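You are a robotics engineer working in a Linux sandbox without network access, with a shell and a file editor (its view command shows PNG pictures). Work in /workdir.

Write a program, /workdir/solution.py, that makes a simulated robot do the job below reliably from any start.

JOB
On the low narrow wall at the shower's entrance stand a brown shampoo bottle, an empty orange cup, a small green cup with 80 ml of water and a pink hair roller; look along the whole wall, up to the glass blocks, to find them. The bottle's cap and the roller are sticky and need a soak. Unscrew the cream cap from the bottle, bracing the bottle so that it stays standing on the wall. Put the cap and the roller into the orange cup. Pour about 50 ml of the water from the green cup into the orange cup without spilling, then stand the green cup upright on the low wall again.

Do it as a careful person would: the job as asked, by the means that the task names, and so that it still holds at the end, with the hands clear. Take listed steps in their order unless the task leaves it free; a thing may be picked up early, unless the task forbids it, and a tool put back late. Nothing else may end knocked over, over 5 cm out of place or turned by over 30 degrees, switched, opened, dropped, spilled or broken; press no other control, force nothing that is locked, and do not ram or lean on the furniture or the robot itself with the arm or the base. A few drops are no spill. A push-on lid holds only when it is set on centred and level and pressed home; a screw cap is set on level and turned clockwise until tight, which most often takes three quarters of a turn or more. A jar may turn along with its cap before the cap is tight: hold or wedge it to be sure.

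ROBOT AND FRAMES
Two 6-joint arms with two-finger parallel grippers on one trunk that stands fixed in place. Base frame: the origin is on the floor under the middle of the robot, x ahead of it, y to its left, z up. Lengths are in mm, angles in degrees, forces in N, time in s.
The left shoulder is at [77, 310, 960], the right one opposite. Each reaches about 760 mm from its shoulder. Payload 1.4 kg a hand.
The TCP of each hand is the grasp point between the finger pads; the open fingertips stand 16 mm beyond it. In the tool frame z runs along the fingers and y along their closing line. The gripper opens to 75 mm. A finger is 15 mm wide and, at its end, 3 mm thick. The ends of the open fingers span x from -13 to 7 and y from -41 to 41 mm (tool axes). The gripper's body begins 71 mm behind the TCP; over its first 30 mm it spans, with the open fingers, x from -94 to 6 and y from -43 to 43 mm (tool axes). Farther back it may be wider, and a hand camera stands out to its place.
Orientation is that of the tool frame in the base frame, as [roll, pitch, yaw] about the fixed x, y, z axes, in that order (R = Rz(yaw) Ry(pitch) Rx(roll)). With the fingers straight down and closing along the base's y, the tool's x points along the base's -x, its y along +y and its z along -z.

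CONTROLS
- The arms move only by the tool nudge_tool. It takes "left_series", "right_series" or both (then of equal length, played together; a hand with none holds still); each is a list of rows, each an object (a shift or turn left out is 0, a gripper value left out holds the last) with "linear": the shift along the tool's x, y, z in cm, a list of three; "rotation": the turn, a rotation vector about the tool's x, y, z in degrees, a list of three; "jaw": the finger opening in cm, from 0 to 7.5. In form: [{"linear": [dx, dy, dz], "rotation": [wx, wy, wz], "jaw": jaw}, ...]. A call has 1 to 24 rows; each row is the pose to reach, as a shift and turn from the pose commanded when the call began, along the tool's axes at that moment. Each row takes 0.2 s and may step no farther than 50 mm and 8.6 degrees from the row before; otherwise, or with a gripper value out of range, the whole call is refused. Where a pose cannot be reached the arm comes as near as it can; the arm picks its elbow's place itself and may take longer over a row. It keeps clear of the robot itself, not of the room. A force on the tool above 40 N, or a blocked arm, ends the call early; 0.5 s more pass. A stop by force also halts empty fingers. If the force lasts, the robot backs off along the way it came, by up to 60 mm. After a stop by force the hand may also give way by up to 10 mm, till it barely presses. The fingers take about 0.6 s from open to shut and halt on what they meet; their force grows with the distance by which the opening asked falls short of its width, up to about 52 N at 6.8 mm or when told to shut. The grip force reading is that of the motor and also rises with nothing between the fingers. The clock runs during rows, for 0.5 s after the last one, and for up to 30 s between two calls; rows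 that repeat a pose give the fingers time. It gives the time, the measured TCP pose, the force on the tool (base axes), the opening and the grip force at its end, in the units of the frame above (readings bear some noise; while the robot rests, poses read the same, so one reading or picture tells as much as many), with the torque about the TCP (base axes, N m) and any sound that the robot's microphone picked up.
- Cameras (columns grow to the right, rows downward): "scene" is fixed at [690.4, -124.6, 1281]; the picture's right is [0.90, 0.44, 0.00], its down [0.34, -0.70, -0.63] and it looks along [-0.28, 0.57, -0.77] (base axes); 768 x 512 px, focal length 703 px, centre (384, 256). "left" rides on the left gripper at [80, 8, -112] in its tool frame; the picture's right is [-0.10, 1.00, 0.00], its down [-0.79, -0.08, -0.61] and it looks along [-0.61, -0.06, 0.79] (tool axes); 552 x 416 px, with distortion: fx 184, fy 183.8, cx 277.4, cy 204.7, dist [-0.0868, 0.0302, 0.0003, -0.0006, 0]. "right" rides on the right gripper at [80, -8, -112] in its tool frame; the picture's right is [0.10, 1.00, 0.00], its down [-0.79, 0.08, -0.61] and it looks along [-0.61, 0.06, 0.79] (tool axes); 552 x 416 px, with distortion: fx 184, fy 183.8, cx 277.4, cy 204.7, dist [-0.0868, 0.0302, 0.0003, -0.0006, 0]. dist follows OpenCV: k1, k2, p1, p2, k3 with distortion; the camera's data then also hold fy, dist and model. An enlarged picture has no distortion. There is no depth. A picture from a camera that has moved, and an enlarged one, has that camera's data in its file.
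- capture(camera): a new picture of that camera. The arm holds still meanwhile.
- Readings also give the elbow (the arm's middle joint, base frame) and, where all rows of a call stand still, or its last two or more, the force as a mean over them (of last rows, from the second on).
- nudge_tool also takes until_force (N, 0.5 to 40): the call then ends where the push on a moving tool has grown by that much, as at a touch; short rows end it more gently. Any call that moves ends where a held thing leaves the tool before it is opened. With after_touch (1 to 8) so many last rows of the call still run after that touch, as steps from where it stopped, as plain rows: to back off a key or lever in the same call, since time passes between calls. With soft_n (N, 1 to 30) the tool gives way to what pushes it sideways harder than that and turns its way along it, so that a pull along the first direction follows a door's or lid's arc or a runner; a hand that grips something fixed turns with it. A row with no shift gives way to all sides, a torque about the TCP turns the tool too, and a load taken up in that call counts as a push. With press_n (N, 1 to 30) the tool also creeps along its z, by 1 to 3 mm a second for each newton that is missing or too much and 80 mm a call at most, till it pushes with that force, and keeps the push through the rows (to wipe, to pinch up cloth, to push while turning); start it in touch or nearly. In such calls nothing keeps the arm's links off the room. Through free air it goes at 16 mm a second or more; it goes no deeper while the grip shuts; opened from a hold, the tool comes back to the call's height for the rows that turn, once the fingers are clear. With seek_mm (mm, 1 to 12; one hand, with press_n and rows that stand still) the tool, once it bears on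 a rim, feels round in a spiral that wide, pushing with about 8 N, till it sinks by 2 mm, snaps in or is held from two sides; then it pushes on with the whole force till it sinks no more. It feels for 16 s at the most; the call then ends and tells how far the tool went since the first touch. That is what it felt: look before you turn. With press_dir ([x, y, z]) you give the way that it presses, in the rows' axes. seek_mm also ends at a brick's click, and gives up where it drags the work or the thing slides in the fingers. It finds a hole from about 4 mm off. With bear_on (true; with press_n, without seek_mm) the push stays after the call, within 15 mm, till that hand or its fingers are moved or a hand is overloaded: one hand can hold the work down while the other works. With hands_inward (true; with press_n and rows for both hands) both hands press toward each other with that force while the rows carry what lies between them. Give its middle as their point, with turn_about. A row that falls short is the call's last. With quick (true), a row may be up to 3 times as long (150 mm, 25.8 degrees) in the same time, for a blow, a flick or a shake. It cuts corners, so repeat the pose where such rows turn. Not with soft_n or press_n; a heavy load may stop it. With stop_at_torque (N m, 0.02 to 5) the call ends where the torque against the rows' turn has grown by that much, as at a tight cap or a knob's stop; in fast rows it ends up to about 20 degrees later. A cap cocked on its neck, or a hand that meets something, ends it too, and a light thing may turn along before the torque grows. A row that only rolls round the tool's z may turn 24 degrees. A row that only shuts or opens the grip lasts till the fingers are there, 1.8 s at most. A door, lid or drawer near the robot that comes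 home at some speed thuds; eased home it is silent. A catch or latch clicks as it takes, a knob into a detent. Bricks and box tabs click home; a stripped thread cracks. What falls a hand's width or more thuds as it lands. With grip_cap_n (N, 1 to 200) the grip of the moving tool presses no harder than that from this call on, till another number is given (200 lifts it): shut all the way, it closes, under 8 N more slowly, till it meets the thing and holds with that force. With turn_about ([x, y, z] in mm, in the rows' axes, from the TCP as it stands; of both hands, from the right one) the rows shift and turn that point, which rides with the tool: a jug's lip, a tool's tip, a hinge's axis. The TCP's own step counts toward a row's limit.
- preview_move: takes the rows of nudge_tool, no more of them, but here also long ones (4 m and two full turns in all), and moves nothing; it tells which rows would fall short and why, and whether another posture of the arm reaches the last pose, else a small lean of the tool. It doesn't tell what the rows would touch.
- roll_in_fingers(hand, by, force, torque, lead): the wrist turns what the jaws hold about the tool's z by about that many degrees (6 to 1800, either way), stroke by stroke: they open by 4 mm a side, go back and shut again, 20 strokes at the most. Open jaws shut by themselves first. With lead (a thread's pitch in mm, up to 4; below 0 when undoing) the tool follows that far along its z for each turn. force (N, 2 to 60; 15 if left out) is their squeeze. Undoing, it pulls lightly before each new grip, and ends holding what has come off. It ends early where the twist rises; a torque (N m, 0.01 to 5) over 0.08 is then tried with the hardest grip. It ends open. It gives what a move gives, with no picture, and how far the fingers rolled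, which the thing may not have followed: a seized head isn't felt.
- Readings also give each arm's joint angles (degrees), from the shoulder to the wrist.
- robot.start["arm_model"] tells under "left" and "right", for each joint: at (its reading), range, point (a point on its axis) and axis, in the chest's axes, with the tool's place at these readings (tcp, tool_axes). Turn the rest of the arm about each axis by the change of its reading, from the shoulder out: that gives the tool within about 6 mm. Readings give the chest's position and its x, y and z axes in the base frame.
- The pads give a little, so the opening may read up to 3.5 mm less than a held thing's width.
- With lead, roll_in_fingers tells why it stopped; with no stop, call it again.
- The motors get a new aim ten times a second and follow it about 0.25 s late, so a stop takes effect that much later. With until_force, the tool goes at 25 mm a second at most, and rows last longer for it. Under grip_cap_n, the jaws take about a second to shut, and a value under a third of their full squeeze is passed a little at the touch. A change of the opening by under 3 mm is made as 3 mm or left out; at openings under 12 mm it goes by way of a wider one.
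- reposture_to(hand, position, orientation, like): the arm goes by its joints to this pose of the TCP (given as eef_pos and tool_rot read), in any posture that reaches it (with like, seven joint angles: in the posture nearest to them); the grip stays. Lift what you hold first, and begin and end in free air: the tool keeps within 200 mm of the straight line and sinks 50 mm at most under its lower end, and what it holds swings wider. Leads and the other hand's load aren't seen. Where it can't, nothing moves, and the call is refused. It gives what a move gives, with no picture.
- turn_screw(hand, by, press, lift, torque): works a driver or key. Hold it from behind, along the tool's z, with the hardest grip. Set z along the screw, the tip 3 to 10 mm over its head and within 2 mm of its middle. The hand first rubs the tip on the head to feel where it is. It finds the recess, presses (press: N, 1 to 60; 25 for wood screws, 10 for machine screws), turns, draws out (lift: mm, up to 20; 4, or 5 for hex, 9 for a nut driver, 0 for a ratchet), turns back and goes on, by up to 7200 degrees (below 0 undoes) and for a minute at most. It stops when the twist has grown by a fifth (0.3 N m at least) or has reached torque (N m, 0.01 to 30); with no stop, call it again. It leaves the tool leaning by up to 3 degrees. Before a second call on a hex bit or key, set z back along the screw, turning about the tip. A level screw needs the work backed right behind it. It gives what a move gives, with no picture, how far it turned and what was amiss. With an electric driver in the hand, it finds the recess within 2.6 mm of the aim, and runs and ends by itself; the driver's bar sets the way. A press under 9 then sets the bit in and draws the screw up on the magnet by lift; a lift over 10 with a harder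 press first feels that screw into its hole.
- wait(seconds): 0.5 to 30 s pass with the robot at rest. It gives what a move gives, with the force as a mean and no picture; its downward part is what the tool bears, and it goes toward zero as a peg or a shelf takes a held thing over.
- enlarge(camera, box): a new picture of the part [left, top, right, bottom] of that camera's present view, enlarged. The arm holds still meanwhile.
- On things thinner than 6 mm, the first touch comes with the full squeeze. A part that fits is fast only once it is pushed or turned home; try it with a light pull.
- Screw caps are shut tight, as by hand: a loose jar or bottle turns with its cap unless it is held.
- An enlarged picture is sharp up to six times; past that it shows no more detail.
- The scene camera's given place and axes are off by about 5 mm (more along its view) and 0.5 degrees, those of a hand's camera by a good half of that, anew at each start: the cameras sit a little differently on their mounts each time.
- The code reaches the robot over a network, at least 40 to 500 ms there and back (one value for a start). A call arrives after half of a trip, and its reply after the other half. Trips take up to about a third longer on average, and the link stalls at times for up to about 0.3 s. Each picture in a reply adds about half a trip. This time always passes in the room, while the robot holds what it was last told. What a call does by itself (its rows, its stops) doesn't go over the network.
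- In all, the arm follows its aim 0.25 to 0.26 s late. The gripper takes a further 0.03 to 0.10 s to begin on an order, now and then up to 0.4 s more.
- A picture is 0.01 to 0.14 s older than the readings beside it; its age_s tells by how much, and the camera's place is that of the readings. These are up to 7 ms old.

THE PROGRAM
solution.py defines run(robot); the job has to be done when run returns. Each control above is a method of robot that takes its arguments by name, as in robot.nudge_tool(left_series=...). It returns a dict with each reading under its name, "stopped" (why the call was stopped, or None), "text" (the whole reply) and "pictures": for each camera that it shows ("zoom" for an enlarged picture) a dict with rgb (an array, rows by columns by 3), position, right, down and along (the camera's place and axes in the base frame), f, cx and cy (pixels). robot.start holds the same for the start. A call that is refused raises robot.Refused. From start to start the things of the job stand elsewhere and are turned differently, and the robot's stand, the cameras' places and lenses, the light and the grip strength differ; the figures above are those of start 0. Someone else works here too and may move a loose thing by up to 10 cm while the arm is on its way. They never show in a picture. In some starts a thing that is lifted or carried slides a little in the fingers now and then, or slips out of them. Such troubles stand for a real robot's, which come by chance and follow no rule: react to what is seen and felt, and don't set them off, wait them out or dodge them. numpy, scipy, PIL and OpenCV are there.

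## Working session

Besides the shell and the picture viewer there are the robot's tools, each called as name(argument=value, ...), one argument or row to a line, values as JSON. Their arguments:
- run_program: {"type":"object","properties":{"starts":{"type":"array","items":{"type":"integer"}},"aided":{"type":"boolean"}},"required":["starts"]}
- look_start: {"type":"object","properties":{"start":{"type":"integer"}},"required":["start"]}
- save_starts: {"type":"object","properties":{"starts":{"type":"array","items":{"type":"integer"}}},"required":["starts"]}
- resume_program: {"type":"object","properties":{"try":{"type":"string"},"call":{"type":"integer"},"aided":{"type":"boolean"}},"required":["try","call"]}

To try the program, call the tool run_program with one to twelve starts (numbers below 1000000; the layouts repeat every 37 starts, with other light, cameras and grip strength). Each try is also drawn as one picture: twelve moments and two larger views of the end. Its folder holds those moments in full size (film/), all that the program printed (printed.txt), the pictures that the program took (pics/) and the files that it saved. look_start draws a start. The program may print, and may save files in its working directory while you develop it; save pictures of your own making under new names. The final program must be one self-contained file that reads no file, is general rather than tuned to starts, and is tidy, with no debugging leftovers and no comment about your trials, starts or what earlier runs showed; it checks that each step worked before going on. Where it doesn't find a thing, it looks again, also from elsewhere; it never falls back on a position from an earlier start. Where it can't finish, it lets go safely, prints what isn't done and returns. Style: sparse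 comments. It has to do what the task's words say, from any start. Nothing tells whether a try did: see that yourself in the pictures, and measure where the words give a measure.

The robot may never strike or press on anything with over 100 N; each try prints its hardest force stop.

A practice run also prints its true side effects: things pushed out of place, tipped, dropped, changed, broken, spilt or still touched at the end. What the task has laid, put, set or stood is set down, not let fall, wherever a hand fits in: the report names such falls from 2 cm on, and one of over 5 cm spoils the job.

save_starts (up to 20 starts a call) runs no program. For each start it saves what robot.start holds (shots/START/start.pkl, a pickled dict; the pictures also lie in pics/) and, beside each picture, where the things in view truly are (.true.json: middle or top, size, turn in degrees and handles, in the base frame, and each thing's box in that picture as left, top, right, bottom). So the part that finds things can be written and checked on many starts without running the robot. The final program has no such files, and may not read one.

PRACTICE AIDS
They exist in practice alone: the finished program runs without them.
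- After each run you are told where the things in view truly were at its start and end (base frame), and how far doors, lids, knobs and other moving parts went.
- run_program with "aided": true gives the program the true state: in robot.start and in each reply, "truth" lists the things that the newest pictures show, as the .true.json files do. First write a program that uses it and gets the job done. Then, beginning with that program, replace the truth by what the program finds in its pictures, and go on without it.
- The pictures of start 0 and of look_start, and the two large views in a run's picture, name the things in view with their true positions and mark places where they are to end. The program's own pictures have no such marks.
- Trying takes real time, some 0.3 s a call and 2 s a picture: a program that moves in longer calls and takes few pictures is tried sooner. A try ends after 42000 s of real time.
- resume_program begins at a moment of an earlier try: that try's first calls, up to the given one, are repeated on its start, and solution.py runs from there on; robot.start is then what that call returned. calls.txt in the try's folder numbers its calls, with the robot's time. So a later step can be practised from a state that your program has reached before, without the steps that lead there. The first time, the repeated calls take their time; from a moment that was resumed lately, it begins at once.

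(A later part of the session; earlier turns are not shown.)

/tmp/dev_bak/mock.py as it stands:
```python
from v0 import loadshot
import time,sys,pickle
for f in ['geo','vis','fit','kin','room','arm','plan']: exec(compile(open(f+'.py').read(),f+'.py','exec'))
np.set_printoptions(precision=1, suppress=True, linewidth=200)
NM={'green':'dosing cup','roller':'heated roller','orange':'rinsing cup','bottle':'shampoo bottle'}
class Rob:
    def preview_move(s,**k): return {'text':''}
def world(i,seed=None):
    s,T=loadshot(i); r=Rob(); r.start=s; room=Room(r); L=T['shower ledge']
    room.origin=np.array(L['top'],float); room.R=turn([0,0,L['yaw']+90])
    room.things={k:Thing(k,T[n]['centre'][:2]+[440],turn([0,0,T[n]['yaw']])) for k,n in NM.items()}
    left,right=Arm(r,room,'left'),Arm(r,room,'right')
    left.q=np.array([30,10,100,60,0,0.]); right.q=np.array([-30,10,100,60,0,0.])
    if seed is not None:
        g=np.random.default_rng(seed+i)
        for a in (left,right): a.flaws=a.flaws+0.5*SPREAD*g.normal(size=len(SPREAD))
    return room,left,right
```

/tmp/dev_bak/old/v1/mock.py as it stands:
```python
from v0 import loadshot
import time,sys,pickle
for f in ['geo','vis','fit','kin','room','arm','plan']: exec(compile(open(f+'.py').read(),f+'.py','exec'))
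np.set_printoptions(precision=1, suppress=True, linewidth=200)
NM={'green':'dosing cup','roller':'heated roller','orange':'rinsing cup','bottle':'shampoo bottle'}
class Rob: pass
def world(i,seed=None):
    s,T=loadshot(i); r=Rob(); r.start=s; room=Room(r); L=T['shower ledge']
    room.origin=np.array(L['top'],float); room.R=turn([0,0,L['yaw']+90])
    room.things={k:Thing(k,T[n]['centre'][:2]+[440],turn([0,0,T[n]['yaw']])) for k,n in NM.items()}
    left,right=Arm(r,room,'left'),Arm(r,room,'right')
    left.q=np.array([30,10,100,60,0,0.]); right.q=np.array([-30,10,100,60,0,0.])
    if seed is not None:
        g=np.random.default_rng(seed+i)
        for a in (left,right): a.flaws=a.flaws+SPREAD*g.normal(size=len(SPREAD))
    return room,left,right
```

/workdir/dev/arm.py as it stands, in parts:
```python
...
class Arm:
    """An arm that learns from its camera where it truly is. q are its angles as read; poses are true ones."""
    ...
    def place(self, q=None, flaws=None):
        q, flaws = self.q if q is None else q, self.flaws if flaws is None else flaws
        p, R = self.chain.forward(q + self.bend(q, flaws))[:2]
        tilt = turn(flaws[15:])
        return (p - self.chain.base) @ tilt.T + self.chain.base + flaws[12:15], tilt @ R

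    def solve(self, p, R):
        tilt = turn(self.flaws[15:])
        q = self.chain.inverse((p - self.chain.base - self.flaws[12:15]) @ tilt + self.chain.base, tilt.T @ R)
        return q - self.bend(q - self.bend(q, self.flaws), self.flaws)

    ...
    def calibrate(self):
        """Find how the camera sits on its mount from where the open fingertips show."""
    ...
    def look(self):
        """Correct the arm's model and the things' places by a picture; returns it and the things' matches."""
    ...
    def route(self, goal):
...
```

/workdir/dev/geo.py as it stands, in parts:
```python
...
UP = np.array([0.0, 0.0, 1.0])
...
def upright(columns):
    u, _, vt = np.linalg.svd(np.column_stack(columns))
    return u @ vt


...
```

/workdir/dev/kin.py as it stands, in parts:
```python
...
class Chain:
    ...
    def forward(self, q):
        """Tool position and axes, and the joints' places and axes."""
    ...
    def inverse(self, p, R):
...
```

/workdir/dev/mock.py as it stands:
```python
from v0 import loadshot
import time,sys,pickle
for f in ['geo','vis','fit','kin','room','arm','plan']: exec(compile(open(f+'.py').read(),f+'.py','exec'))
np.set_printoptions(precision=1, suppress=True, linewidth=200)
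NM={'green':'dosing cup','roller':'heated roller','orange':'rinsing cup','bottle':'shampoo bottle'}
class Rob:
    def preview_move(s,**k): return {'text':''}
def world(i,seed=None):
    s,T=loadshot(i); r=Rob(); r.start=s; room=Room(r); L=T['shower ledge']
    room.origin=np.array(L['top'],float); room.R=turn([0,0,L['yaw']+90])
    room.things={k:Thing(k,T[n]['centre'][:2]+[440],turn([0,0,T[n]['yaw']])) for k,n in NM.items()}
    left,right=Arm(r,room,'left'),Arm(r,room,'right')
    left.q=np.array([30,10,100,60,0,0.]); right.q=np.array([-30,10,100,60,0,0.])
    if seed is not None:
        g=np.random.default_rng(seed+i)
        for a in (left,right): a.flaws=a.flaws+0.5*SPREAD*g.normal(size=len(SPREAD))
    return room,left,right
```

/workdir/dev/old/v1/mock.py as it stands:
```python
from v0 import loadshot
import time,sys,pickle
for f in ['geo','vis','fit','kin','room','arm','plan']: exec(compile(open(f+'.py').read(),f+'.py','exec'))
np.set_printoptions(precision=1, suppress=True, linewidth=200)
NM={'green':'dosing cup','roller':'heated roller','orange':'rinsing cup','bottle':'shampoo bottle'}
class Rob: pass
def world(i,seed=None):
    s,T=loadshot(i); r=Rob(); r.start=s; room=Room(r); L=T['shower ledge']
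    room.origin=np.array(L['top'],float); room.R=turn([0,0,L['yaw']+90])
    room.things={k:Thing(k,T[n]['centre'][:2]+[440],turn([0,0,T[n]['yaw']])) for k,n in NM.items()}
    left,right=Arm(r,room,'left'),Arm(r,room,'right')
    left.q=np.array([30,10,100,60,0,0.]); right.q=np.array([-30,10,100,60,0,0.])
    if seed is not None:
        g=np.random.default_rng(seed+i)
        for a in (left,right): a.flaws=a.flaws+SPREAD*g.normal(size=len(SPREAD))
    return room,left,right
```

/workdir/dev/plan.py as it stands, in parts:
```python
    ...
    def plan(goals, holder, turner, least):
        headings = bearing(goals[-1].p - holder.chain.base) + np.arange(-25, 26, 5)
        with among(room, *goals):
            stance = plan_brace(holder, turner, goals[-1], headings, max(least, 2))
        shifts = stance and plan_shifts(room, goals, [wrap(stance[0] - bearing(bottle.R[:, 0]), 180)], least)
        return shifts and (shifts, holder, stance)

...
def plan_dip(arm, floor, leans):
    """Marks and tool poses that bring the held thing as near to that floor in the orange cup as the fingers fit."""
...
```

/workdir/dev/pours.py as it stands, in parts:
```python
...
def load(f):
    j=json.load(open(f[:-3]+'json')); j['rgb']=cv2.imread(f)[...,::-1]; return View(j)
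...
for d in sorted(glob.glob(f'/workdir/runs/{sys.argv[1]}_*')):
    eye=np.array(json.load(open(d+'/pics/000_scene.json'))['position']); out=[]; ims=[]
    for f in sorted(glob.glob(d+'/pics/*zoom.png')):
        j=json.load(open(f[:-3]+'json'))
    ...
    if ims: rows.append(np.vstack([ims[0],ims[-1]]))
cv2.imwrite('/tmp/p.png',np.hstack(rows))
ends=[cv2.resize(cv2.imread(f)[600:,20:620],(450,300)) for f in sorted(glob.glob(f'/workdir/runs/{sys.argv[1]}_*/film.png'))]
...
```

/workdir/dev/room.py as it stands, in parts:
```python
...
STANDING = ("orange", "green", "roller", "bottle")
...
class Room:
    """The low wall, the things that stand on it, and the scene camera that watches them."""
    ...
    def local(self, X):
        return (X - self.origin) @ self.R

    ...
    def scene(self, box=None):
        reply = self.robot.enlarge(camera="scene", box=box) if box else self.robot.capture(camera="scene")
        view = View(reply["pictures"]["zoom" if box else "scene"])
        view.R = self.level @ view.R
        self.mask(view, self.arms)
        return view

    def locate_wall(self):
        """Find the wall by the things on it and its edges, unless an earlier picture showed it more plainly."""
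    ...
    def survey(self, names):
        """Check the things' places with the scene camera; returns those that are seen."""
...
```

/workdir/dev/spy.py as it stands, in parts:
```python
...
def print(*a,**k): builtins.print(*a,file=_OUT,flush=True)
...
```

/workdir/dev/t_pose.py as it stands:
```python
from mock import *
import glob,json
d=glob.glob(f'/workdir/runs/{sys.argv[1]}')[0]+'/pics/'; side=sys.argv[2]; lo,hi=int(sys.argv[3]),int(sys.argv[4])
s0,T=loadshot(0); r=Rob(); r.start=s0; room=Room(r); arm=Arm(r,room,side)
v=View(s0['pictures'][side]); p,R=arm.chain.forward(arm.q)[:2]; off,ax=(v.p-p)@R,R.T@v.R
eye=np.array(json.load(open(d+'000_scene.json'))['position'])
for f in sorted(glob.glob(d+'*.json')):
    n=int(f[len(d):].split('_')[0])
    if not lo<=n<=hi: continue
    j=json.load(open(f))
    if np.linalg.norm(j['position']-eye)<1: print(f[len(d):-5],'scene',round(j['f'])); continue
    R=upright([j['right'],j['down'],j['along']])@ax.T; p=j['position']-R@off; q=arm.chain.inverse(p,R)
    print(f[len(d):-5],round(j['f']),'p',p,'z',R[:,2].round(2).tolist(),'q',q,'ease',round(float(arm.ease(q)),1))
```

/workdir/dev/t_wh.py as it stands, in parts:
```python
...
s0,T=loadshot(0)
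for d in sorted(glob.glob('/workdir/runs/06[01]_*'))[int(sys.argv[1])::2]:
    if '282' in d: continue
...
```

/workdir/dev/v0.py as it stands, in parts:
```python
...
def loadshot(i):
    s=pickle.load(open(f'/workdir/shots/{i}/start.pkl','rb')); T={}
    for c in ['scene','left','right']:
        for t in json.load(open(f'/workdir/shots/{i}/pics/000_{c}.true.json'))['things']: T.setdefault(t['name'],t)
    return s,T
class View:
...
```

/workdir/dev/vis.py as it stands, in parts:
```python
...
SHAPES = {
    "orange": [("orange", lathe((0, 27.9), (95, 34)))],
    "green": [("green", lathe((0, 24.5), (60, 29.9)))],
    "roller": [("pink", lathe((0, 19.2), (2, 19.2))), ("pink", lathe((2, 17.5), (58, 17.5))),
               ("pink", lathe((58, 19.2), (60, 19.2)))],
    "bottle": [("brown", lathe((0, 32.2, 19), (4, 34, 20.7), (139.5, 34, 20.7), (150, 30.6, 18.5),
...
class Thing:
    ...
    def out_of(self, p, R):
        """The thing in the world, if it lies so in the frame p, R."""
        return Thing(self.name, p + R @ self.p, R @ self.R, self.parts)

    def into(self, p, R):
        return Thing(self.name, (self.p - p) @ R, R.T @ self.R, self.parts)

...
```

```bash
cd /workdir/dev; cat > rp.py <<'E'
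from mock import *
import glob,json
def pic(f):
    j=json.load(open(f[:-3]+'json')); j['rgb']=cv2.imread(f)[...,::-1]; return j
s0,_T=loadshot(0)
class Replay:
    """replays the looks of a run; the side of each picture is told by its name-less pose (ease of the inverse)"""
    def __init__(s,run):
        s.d=glob.glob(f'/workdir/runs/{run}')[0]+'/pics/'; s.start=s0; s.cur=None
        s.eye=np.array(json.load(open(s.d+'000_scene.json'))['position'])
        s.zs={int(f[len(s.d):].split('_')[0]):f for f in glob.glob(s.d+'*zoom.png')}; s.sc=sorted(glob.glob(s.d+'*scene.png'))
        s.js={k:json.load(open(f[:-3]+'json')) for k,f in s.zs.items()}
        s.scene=sorted(k for k,j in s.js.items() if np.linalg.norm(j['position']-s.eye)<1); s.hand=sorted(set(s.zs)-set(s.scene))
        s.room=Room(s); s.room.locate_wall(); s.cur=s.scene[1]; s.room.survey(STANDING); s.arms={}
        for side in 'left','right':
            arm=Arm(s,s.room,side); v=View(s0['pictures'][side]); p,R=arm.chain.forward(arm.q)[:2]; s.arms[side]=arm,(v.p-p)@R,R.T@v.R
            arm.q=np.array([30 if side=='left' else -30,10,100,60,0,0.]); arm.parked=True
        s.left,s.right=s.arms['left'][0],s.arms['right'][0]
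    def capture(s,camera): return {'pictures':{'scene':pic(s.sc[-1])}}
    def enlarge(s,**k): return {'pictures':{'zoom':pic(s.zs[s.cur])}}
    def preview_move(s,**k): return {'text':''}
    def at(s,k,side):
        arm,off,ax=s.arms[side]; j=s.js[k]; R=upright([j['right'],j['down'],j['along']])@ax.T
        arm.q=arm.chain.inverse(j['position']-R@off,R); s.cur=k; return arm
    def bearings(s):
        for k,side in zip(s.hand,['right']*2+['left']*2+['right']*4+['left']*4):
            arm=s.at(k,side); arm.calibrate() if s.js[k]['f']>300 else arm.look()
            arm.q=np.array([30 if side=='left' else -30,10,100,60,0,0.])
E
cat > t_260.py <<'E'
from rp import *
r=Replay('061_start260'); r.bearings(); room=r.room
r.cur=[k for k in r.scene if k<240][-2]; room.survey(STANDING); room.things['bottle'].parts=SHAPES['bottle'][:1]
for k in 240,242,248: arm=r.at(k,'left'); arm.opening=58; arm.look()
arm.held=room.things.pop('roller').into(*arm.place()); arm.held.p[1]=0; arm.opening=37
r.at(257,'left'); arm.look(); print(arm.held.p,arm.held.R[:,2],arm.held_match)
plans = plan_dip(arm, 33, (0, -5, 5, -10, 10, -20, 20, -30, 30))
goals = np.array([arm.solve(p + rise * UP, R) for _, p, R, rise in plans]).reshape(-1, 6)
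marks = np.array([plan[0] for plan in plans]) - np.abs(goals - arm.q).sum(1) / 100
k=marks.argmax(); path=arm.route(goals[k]); print(plans[k][1]-room.things['orange'].p,plans[k][3])
for q in path[::3]:
    t=arm.held.out_of(*arm.place(q)); print(room.local(t.p),round(np.degrees(np.arccos(t.R[2,2])),1),q)
E
python3 t_260.py
```

```text
[16.3 -0.1 58.3] [-0.3  0.  -1. ] Match(share=0.9571428571428572, hits=67, total=70)
[  1.5   2.6 100. ] 72.56423997501753
[-195.1   -5.5    5.3] 1.5 [-44.9  93.2  61.8  26.5 -17.6  83.8]
[-197.6   -8.    27.9] 1.5 [-44.8  88.9  65.1  27.5 -17.6  83.8]
[-199.    -9.4   50.5] 1.5 [-44.8  84.5  68.4  28.5 -17.6  83.9]
[-199.4   -9.7   73.1] 1.5 [-44.7  80.2  71.8  29.5 -17.6  83.9]
[-198.6   -9.    95.5] 1.5 [-44.7  75.9  75.1  30.5 -17.6  84. ]
[-196.9   -7.2  117.6] 1.5 [-44.7  71.6  78.5  31.5 -17.6  84. ]
[-195.1   -5.5  132.1] 1.5 [-44.6  68.7  80.7  32.2 -17.6  84. ]
[-177.2   -6.9  131.4] 1.2 [-43.   67.1  85.   29.6 -17.3  83.8]
[-159.1   -7.   131. ] 0.9 [-41.3  65.4  89.2  27.  -17.   83.6]
[-140.9   -6.   130.9] 0.7 [-39.7  63.8  93.5  24.4 -16.7  83.4]
[-122.7   -3.8  131.2] 0.4 [-38.   62.2  97.8  21.9 -16.4  83.2]
[-104.6   -0.5  131.8] 0.2 [-36.3  60.5 102.1  19.3 -16.1  83. ]
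[-98.6   0.8 125.4] 0.2 [-35.8  61.3 103.   17.7 -16.   82.9]
```

```bash
cd /workdir/dev; cat > t_cups.py <<'E'
from mock import *
import glob,json
rows=[]
for d in sorted(glob.glob('/workdir/runs/06[01]_*')):
    eye=np.array(json.load(open(d+'/pics/000_scene.json'))['position']); ims=[]
    for f in sorted(glob.glob(d+'/pics/*zoom.png')):
        j=json.load(open(f[:-3]+'json'))
        if np.linalg.norm(j['position']-eye)>1 and j['f']>500 and np.array(j['along'])[2]<-0.7:
            im=cv2.imread(f); h,w=im.shape[:2]; hsv=cv2.cvtColor(im,cv2.COLOR_BGR2HSV)
            if ((abs(hsv[...,0].astype(int)-14)<7)&(hsv[...,1]>130))[h//4:-h//4,w//3:-w//3].mean()>.2:
                im=cv2.resize(im[:,w//2-h//2:w//2+h//2],(190,190)); im=(255*(im/255)**.7).astype(np.uint8)
                cv2.putText(im,d[-3:]+' '+f[-12:-9],(2,14),0,.5,(0,255,0),1); ims.append(im)
    if len(ims)>=2: rows.append(np.vstack(ims[:2]))
rows+=[0*rows[0]]*(-len(rows)%8)
cv2.imwrite('/tmp/p.png',np.vstack([np.hstack(rows[i:i+8]) for i in range(0,len(rows),8)]))
E
python3 t_cups.py
```

```text
(no output)
```

View /tmp/p.png

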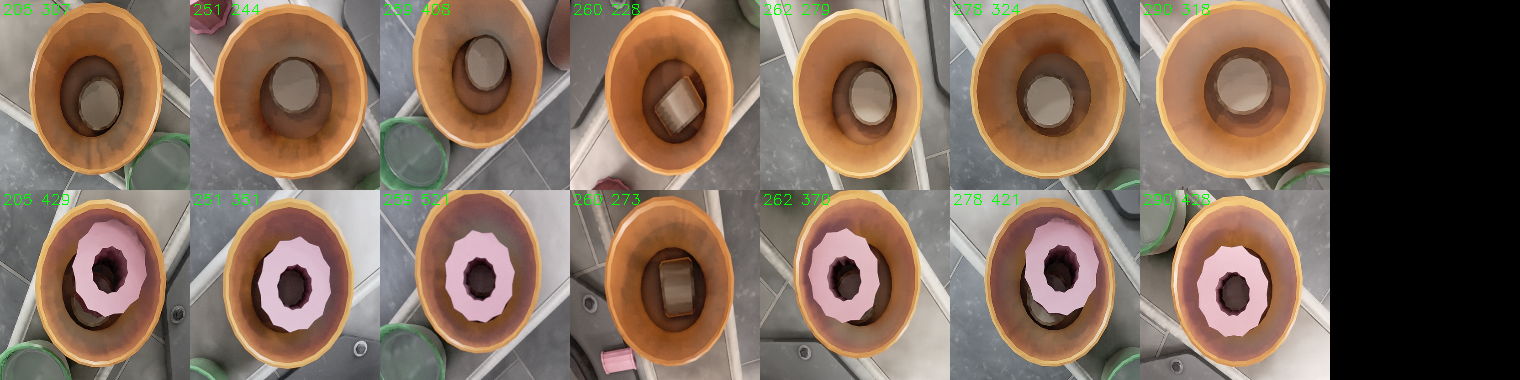

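```bash
cd /workdir/dev; sed -i "s/j\['f'\]>500 and np.array(j\['along'\])\[2\]<-0.7/j['f']>400 and int(f[-12:-9])>60/; s/.mean()>.2:/.mean()>.06:/" t_cups.py; python3 t_cups.py
```

```text
(no output)
```

View /tmp/p.png

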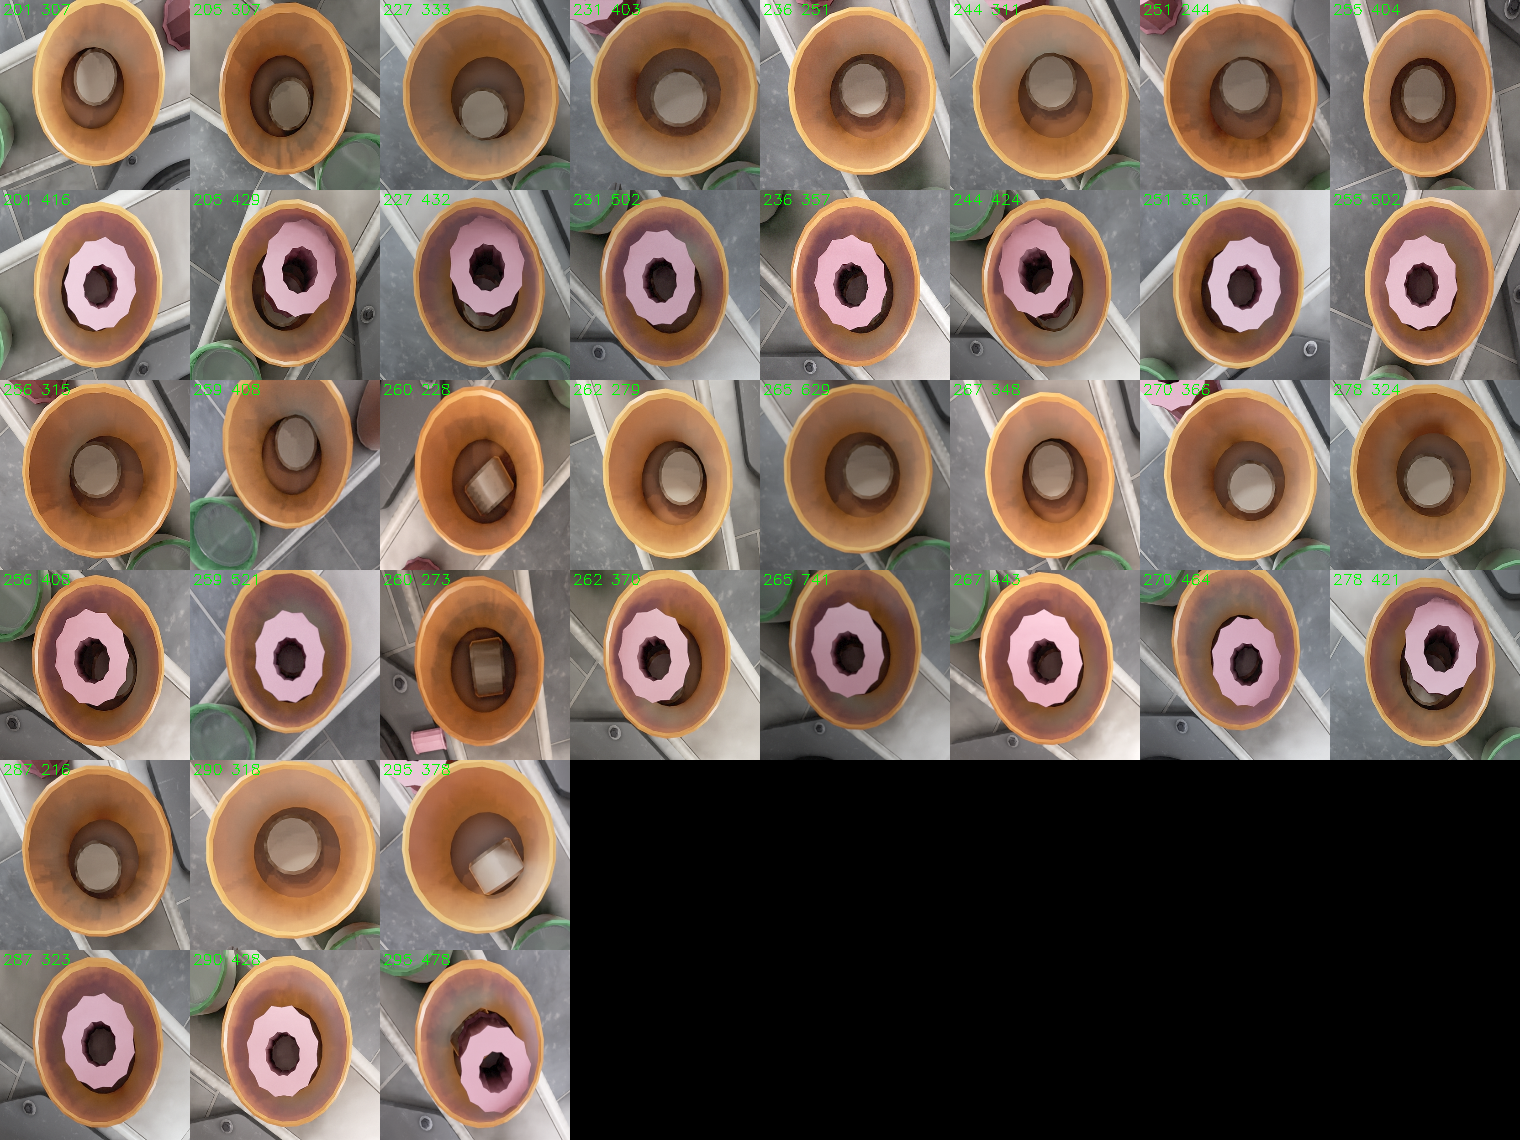

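```bash
cd /workdir/dev; python3 t_pose.py 061_start295 left 470 580; python3 t_pose.py 061_start295 left 365 380; python3 t_pose.py 061_start260 left 210 230; python3 t_pose.py 061_start260 right 210 230
```

```text
471_zoom 173 p [361.1 100.9 574.7] z [0.09, -0.28, -0.96] q [-33.6  67.5 110.3 -11.3 -10.6  46.4] ease 43.6
477_zoom 173 p [317.5  23.6 632.5] z [0.02, -0.05, -1.0] q [-52.9  60.6 102.   14.5  -0.7  67.8] ease 39.2
478_zoom 659 p [317.6  23.6 632.5] z [0.02, -0.05, -1.0] q [-52.9  60.6 102.   14.6  -0.7  67.8] ease 39.3
482_zoom scene 935
483_zoom scene 4339
489_zoom scene 935
490_zoom 173 p [370.4 188.  672.3] z [-0.1, -0.09, -0.99] q [-10.8  54.1 106.1  24.5  -6.4 -49.7] ease 50.4
493_zoom scene 935
498_zoom 173 p [368.4 188.  524.7] z [-0.11, -0.09, -0.99] q [-10.8  83.1  89.4  12.7  -6.5 -49.5] ease 34.9
502_zoom 173 p [363.9 182.5 494. ] z [-0.11, -0.1, -0.99] q [-11.7  89.5  84.2  11.6  -6.8 -50. ] ease 28.5
504_zoom 173 p [360.2 180.4 469.9] z [-0.11, -0.1, -0.99] q [-12.2  94.4  79.9  10.7  -6.8 -50.5] ease 23.6
511_zoom 173 p [358.4 183.3 474.2] z [-0.11, -0.09, -0.99] q [-11.9  93.4  81.5  10.5  -6.6 -50.7] ease 24.6
516_zoom scene 935
517_zoom 173 p [422.7 140.3 523. ] z [-0.12, -0.11, -0.99] q [-15.2  91.6  64.4  29.2  -8.2 -53.9] ease 26.4
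519_zoom scene 935
520_zoom 173 p [403.7 127.5 562.3] z [0.22, 0.18, -0.96] q [-27.3  72.6  97.7   2.8  15.1 -65.9] ease 40.9
524_zoom 173 p [409.  126.4 563.7] z [0.24, 0.18, -0.95] q [-27.4  72.6  96.9   3.   15.7 -65.9] ease 40.9
529_zoom 173 p [420.7 140.  516.1] z [-0.14, -0.11, -0.98] q [-15.4  93.6  61.7  30.7  -8.1 -53.9] ease 24.4
533_zoom scene 935
534_zoom 173 p [356.6 178.  480.5] z [-0.1, -0.08, -0.99] q [-13.2  91.3  84.5   8.6  -5.7 -51.9] ease 26.7
538_zoom 173 p [352.1 177.7 464.2] z [-0.1, -0.07, -0.99] q [-13.7  94.8  81.4   8.7  -5.1 -52.3] ease 23.2
546_zoom 173 p [359.5 181.9 511.8] z [-0.13, -0.08, -0.99] q [-12.4  85.7  87.7  12.9  -5.9 -51. ] ease 32.3
547_zoom scene 935
551_zoom scene 935
552_zoom scene 4446
557_zoom scene 935
558_zoom 173 p [351.  180.1 667.6] z [0.02, 0.02, -1.0] q [-15.   46.2 125.6   7.3   1.2 -94. ] ease 24.0
561_zoom scene 935
565_zoom 173 p [352.5 176.7 534.3] z [0.03, 0.01, -1.0] q [-15.5  75.6 111.3  -8.2   1.  -94.6] ease 23.4
570_zoom 173 p [354.9 178.3 504.1] z [0.03, 0.01, -1.0] q [-15.   82.2 105.8  -9.5   1.  -94.5] ease 23.5
572_zoom 173 p [352.2 177.5 478.1] z [0.02, 0.01, -1.0] q [-15.3  87.8 100.8  -9.6   1.  -94.3] ease 23.7
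578_zoom 173 p [350.2 176.7 482.7] z [0.03, 0.0, -1.0] q [-15.3  86.8 102.5 -10.6   0.6 -94.2] ease 23.8
580_zoom 173 p [359.2 264.  482.1] z [0.02, 0.02, -1.0] q [  0.8  86.8 102.8 -10.8   0.9 -78.3] ease 31.2
366_zoom 173 p [356.  100.7 559.1] z [-0.1, -0.33, -0.94] q [-17.9  77.4 101.2   1.  -20.1 -87.1] ease 30.9
377_zoom 173 p [389.2 156.1 576.1] z [-0.06, -0.14, -0.99] q [-12.9  72.7  97.3  11.7  -8.8 -71.4] ease 40.8
378_zoom 741 p [390.5 156.3 576.3] z [-0.06, -0.14, -0.99] q [-13.   72.7  97.   12.   -8.5 -71.4] ease 40.8
210_zoom 173 p [344.2  85.5 580. ] z [-0.2, 0.14, -0.97] q [-37.1  84.9  64.9  44.5  -0.5   2. ] ease 30.2
216_zoom 173 p [347.1  85.8 559.8] z [-0.2, 0.13, -0.97] q [-36.6  88.8  61.4  43.6  -0.8   2.2] ease 26.6
227_zoom 173 p [416.3  27.8 630.4] z [-0.04, 0.0, -1.0] q [-37.   82.6  50.9  48.6  -1.5   1.9] ease 16.1
228_zoom 647 p [416.2  27.8 630.4] z [-0.05, 0.0, -1.0] q [-37.   82.6  50.9  48.6  -1.6   1.9] ease 16.1
210_zoom 173 p [343.8  85.3 580.1] z [-0.2, 0.14, -0.97] q [43.6 89.4 53.3 40.3 14.1 93.4] ease 18.5
216_zoom 173 p [346.6  85.6 559.8] z [-0.2, 0.13, -0.97] q [43.6 94.9 45.9 42.4 13.4 93. ] ease 11.2
227_zoom 173 p [415.9  27.6 630.4] z [-0.05, -0.0, -1.0] q [36.9 80.2 56.2 45.8  1.6 86.8] ease 21.5
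228_zoom 647 p [415.7  27.6 630.4] z [-0.05, -0.0, -1.0] q [36.9 80.2 56.2 45.8  1.6 86.8] ease 21.5
```

```bash
cd /workdir/runs; ls 061_start295/pics | grep png | awk -F_ '$1>=355 && $1<=380' | tr '\n' ' '; python3 -c "
import cv2,numpy as np
L=lambda s,n:cv2.resize((255*(cv2.imread(f'061_start{s}/pics/{n:03d}_zoom.png')[:330,60:460]/255)**.7).astype(np.uint8),(520,429))
cv2.imwrite('/tmp/p.png',np.vstack([np.hstack([L(*n) for n in r]) for r in (((295,366),(260,210),(260,216)),((295,517),(295,524),(295,529)))]))"
```

```text
355_zoom.png 358_zoom.png 359_zoom.png 362_zoom.png 366_zoom.png 377_zoom.png 378_zoom.png 
```

View /tmp/p.png

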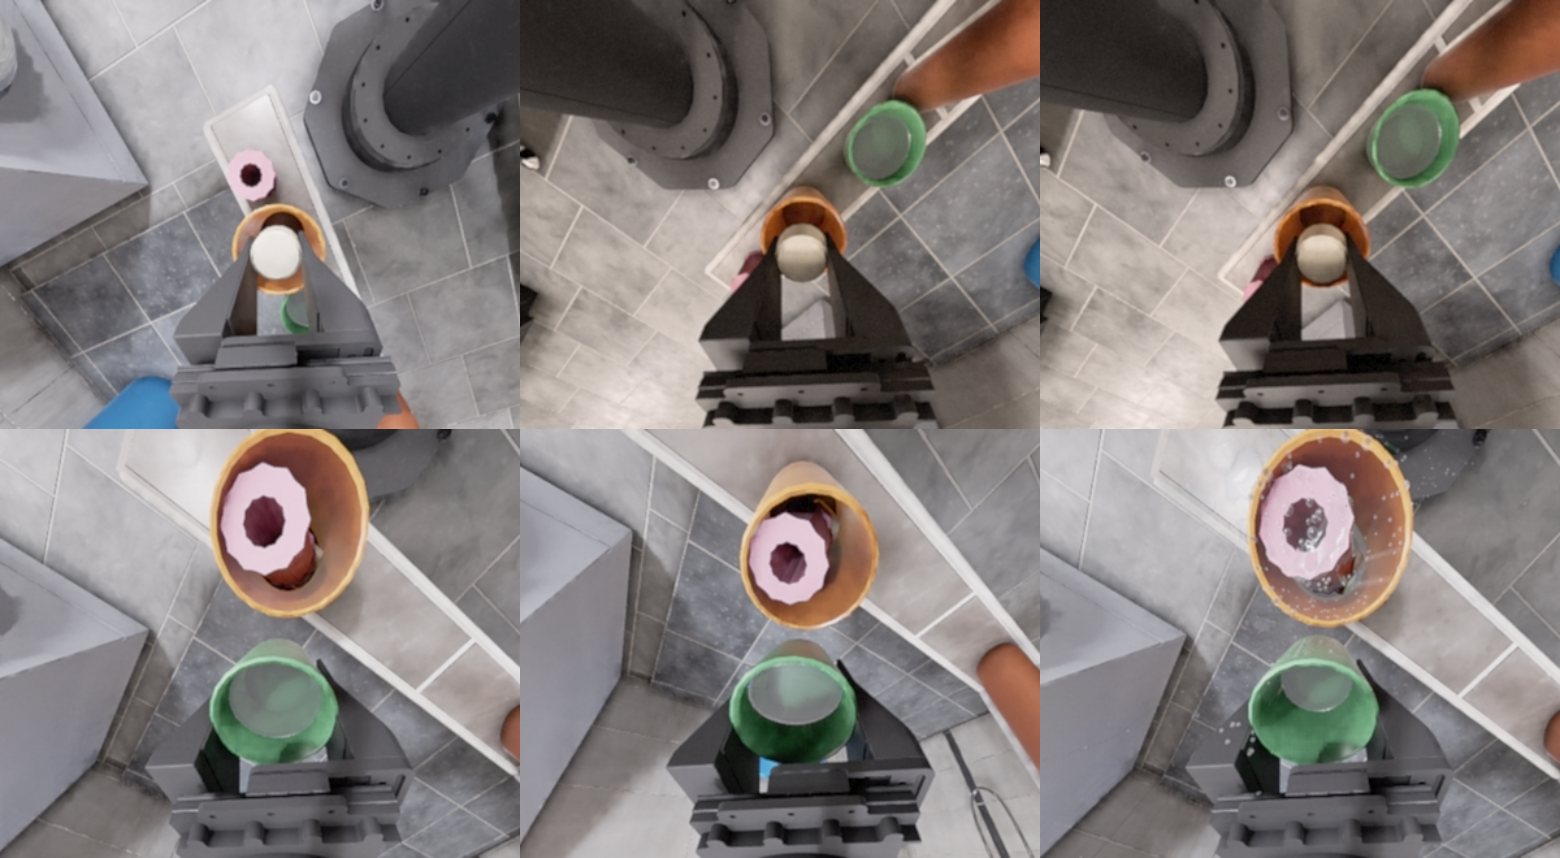

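```bash
cd /workdir/dev; cat > t_edge.py <<'E'
from mock import *
import glob,json,os
def pic(f):
    j=json.load(open(f[:-3]+'json')); j['rgb']=cv2.imread(f)[...,::-1]; return j
s0,T=loadshot(0); r=Rob(); r.start=s0; arm=Arm(r,Room(r),'left')
v=View(s0['pictures']['left']); p,R=arm.chain.forward(arm.q)[:2]; off,ax=(v.p-p)@R,R.T@v.R
tiles=[]
for d in sorted(glob.glob('/workdir/runs/0[3456]*_*')):
    if not os.path.exists(d+'/pics/000_scene.json'): continue
    eye=np.array(json.load(open(d+'/pics/000_scene.json'))['position']); prev=[]
    for f in sorted(glob.glob(d+'/pics/*zoom.json'),key=lambda f:int(f.split('/')[-1].split('_')[0])):
        j=json.load(open(f)); n=int(f.split('/')[-1].split('_')[0])
        if np.linalg.norm(j['position']-eye)<1: continue
        if j['f']<400: prev.append(f); continue
        if n<60 or not os.path.exists(f[:-4]+'png') or len(prev)<3: continue
        im=cv2.imread(f[:-4]+'png'); h,w=im.shape[:2]; hsv=cv2.cvtColor(im,cv2.COLOR_BGR2HSV)
        if ((abs(hsv[...,0].astype(int)-14)<7)&(hsv[...,1]>130))[h//4:-h//4,w//3:-w//3].mean()<.06: continue
        im=cv2.resize(im[h//6:-h//6,w//2-h//3:w//2+h//3],(120,120)); im=(255*(im/255)**.7).astype(np.uint8)
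        k=json.load(open(prev[-2])); R=upright([k['right'],k['down'],k['along']])@ax.T
        pitch=np.degrees(np.arctan2(-R[2,2],-R[2,0])); tag=d.split('/')[-1].replace('start','')
        cv2.putText(im,tag,(2,12),0,.42,(0,255,0),1); cv2.putText(im,f'{pitch:.0f}',(2,114),0,.5,(255,255,0),1); tiles.append(im); break
tiles+=[0*tiles[0]]*(-len(tiles)%13)
cv2.imwrite('/tmp/p.png',np.vstack([np.hstack(tiles[i:i+13]) for i in range(0,len(tiles),13)]))
E
python3 t_edge.py
```

```text
(no output)
```

View /tmp/p.png

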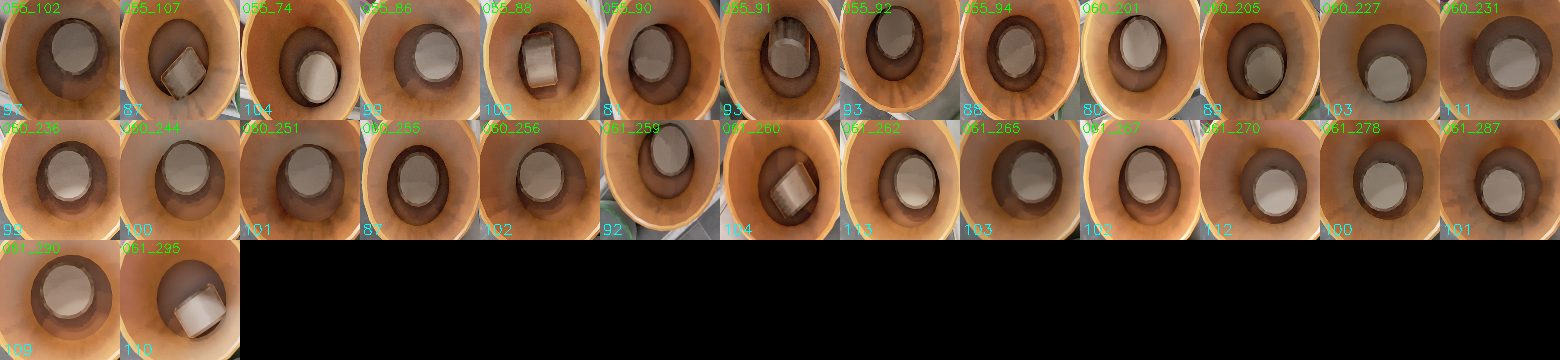

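```bash
cd /workdir/dev; cat > x1.py <<'E'
import numpy as np
def run(robot):
    side='left'
    def T(o): return {t['name']:t for t in o.get('truth',[])}
    s=robot.start
    print({k:v for k,v in s.items() if 'opening' in k or 'eef' in k or 'rot' in k})
    side='left' if s['left_eef_pos'][2]<s['right_eef_pos'][2] else 'right'
    t=T(robot.capture(camera=side)); print(side,t.get('shampoo bottle cap'),t.get('rinsing cup'))
    o=robot.nudge_tool(**{side+'_series':[{'jaw':(s[side+'_opening']+6)/10}]*3},grip_cap_n=200); print(o['text'])
    robot.wait(seconds=1)
    t=T(robot.capture(camera=side)); print(t.get('shampoo bottle cap'))
E
cp x1.py ../solution.py
```

```text
(no output)
```

resume_program(
  try="061_start260",
  call=188,
  aided=true,
)

```text
start 260: the program ran to its end; ended at 316 s after 4 calls; force stops 0; side effects: none; picture: runs/062_start260/film.png
truly, at the start (base frame, mm): shampoo bottle middle [351.0, 266.0, 521.0], turned -117.0 degrees; shampoo bottle cap middle [351.0, 266.0, 615.0], turned -117.0 degrees; rinsing cup middle [348.0, 76.0, 488.0], turned 55.0 degrees; heated roller middle [354.0, -14.0, 470.0], turned 17.0 degrees; dosing cup middle [350.0, 168.0, 470.0], turned 0.0 degrees; shower ledge top [350.0, 180.0, 440.0], turned 0.0 degrees
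truly, at the end (base frame, mm): shampoo bottle middle [347.0, 238.0, 521.0], turned -108.0 degrees; shampoo bottle cap middle [350.0, 77.0, 456.0], turned 30.0 degrees; rinsing cup middle [348.0, 76.0, 488.0], turned 55.0 degrees; heated roller middle [354.0, -14.0, 470.0], turned 17.0 degrees; dosing cup middle [350.0, 168.0, 470.0], turned 0.0 degrees; shower ledge top [350.0, 180.0, 440.0], turned 0.0 degrees
truly, parts that move: washing machine program dial turns from 0 (shut) to 315 (open) degrees: -0 at the start, -0 to -0 on the way, -0 at the end; washing machine soap drawer slides from 0 (shut) to 200 (open) mm: 0 at the start, 0 to 0 on the way, 0 at the end
{'left_eef_pos': [343.5, 85.2, 540.6], 'left_tool_rot': [-178.6, -13.9, 140.8], 'left_opening': 29.7, 'right_eef_pos': [322.3, -340.7, 881.6], 'right_tool_rot': [-179.9, 4.9, 168.8], 'right_opening': 61.8}
left {'name': 'shampoo bottle cap', 'centre': [343.0, 81.0, 536.0], 'size': [31.0, 31.0, 22.0], 'yaw': 25.0, 'tilt': 2, 'foot_top_z': [524.0, 548.0]} {'name': 'rinsing cup', 'centre': [348.0, 76.0, 488.0], 'size': [68.0, 66.0, 95.0], 'yaw': 55.0, 'tilt': 0, 'foot_top_z': [440.0, 535.0]}
t: 314.2
left_eef_pos: [343.4, 85.4, 540.7]
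left_tool_rot: [-178.5, -14.0, 140.6]
left_contact_force: [1.8, -0.5, -1.3]
left_mean force: [0.96, -0.15, -1.97]
left_ft_torque: [-0.01, -0.02, 0.02]
left_opening: 35.9
left_grasp_force: 0.0
left_joint angles: [37.0, 92.8, 0.0, 57.7, 43.5, 89.1, -2.3]
left_elbow: [287.1, 129.0, 946.9]
right_eef_pos: [322.3, -340.7, 881.6]
right_tool_rot: [-179.9, 4.9, 168.8]
right_contact_force: [2.6, 0.1, -0.3]
right_mean force: [1.81, -0.21, -0.14]
right_ft_torque: [0.0, -0.02, 0.0]
right_opening: 61.8
right_grasp_force: 0.0
right_joint angles: [-9.0, 7.8, 0.0, 118.6, 48.8, 90.3, 2.2]
right_elbow: [114.9, -309.1, 1221.9]
left joints allow a turn about the tool's z of: [120.0, -120.0]
chest position: [0.1, 0.0, 960.1]
chest axes: [[1.0, 0.0, 0.0], [0.0, 1.0, 0.0], [0.0, 0.0, 1.0]]
{'name': 'shampoo bottle cap', 'centre': [350.0, 77.0, 456.0], 'size': [31.0, 31.0, 22.0], 'yaw': 30.0, 'tilt': 0, 'foot_top_z': [445.0, 467.0]}
```

```bash
cd /workdir/dev; cat > x1.py <<'E'
import numpy as np, os
from scipy.spatial.transform import Rotation as Ro
def run(robot):
    side='left'; g=np.random.default_rng(int.from_bytes(os.urandom(4),'big'))
    def T(): return {t['name']:t for t in robot.capture(camera=side)['truth']}
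    s=robot.start; R=Ro.from_euler('xyz',s[side+'_tool_rot'],degrees=True).as_matrix()
    r=g.choice([0,10.]); a=np.radians(135+g.uniform(-25,25)); want=np.array([348+r*np.cos(a),76+r*np.sin(a),539 if r==0 else 536])
    for _ in range(4):
        c=T()['shampoo bottle cap']; e=want-c['centre']
        if np.abs(e).max()<1.2: break
        robot.nudge_tool(**{side+'_series':[{'linear':(k*e@R/10).tolist()} for k in (.3,.7,1)]})
    else: c=T()['shampoo bottle cap']
    robot.nudge_tool(**{side+'_series':[{'jaw':3.57}]*3},grip_cap_n=200)
    d=T()['shampoo bottle cap']
    print('r',r,'from',np.subtract(c['centre'],[348,76,0]),c['tilt'],'to',np.subtract(d['centre'],[348,76,0]),d['tilt'],'spin',d['yaw']-c['yaw'])
E
cp x1.py ../solution.py
```

```text
(no output)
```

resume_program(
  try="061_start260",
  call=188,
  aided=true,
)

```text
start 260: the program ran to its end; ended at 317 s after 7 calls; force stops 0; side effects: none; picture: runs/063_start260/film.png
truly, at the start (base frame, mm): shampoo bottle middle [351.0, 266.0, 521.0], turned -117.0 degrees; shampoo bottle cap middle [351.0, 266.0, 615.0], turned -117.0 degrees; rinsing cup middle [348.0, 76.0, 488.0], turned 55.0 degrees; heated roller middle [354.0, -14.0, 470.0], turned 17.0 degrees; dosing cup middle [350.0, 168.0, 470.0], turned 0.0 degrees; shower ledge top [350.0, 180.0, 440.0], turned 0.0 degrees
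truly, at the end (base frame, mm): shampoo bottle middle [347.0, 238.0, 521.0], turned -108.0 degrees; shampoo bottle cap middle [341.0, 71.0, 456.0], turned 106.0 degrees; rinsing cup middle [347.0, 77.0, 488.0], turned 57.0 degrees; heated roller middle [354.0, -14.0, 470.0], turned 17.0 degrees; dosing cup middle [350.0, 168.0, 470.0], turned 0.0 degrees; shower ledge top [350.0, 180.0, 440.0], turned 0.0 degrees
r 10.0 from [ -9.   6. 535.] 2 to [ -7.  -5. 456.] 0 spin 82.0
```

resume_program(
  try="061_start260",
  call=188,
  aided=true,
)

```text
start 260: the program ran to its end; ended at 320 s after 11 calls; force stops 0; side effects: none; picture: runs/064_start260/film.png
truly, at the start (base frame, mm): shampoo bottle middle [351.0, 266.0, 521.0], turned -117.0 degrees; shampoo bottle cap middle [351.0, 266.0, 615.0], turned -117.0 degrees; rinsing cup middle [348.0, 76.0, 488.0], turned 55.0 degrees; heated roller middle [354.0, -14.0, 470.0], turned 17.0 degrees; dosing cup middle [350.0, 168.0, 470.0], turned 0.0 degrees; shower ledge top [350.0, 180.0, 440.0], turned 0.0 degrees
truly, at the end (base frame, mm): shampoo bottle middle [347.0, 238.0, 521.0], turned -108.0 degrees; shampoo bottle cap middle [343.0, 81.0, 456.0], turned 30.0 degrees; rinsing cup middle [349.0, 75.0, 488.0], turned 56.0 degrees; heated roller middle [354.0, -14.0, 470.0], turned 17.0 degrees; dosing cup middle [350.0, 168.0, 470.0], turned 0.0 degrees; shower ledge top [350.0, 180.0, 440.0], turned 0.0 degrees
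r 0.0 from [  1.  -1. 538.] 1 to [ -5.   5. 456.] 0 spin 6.0
```

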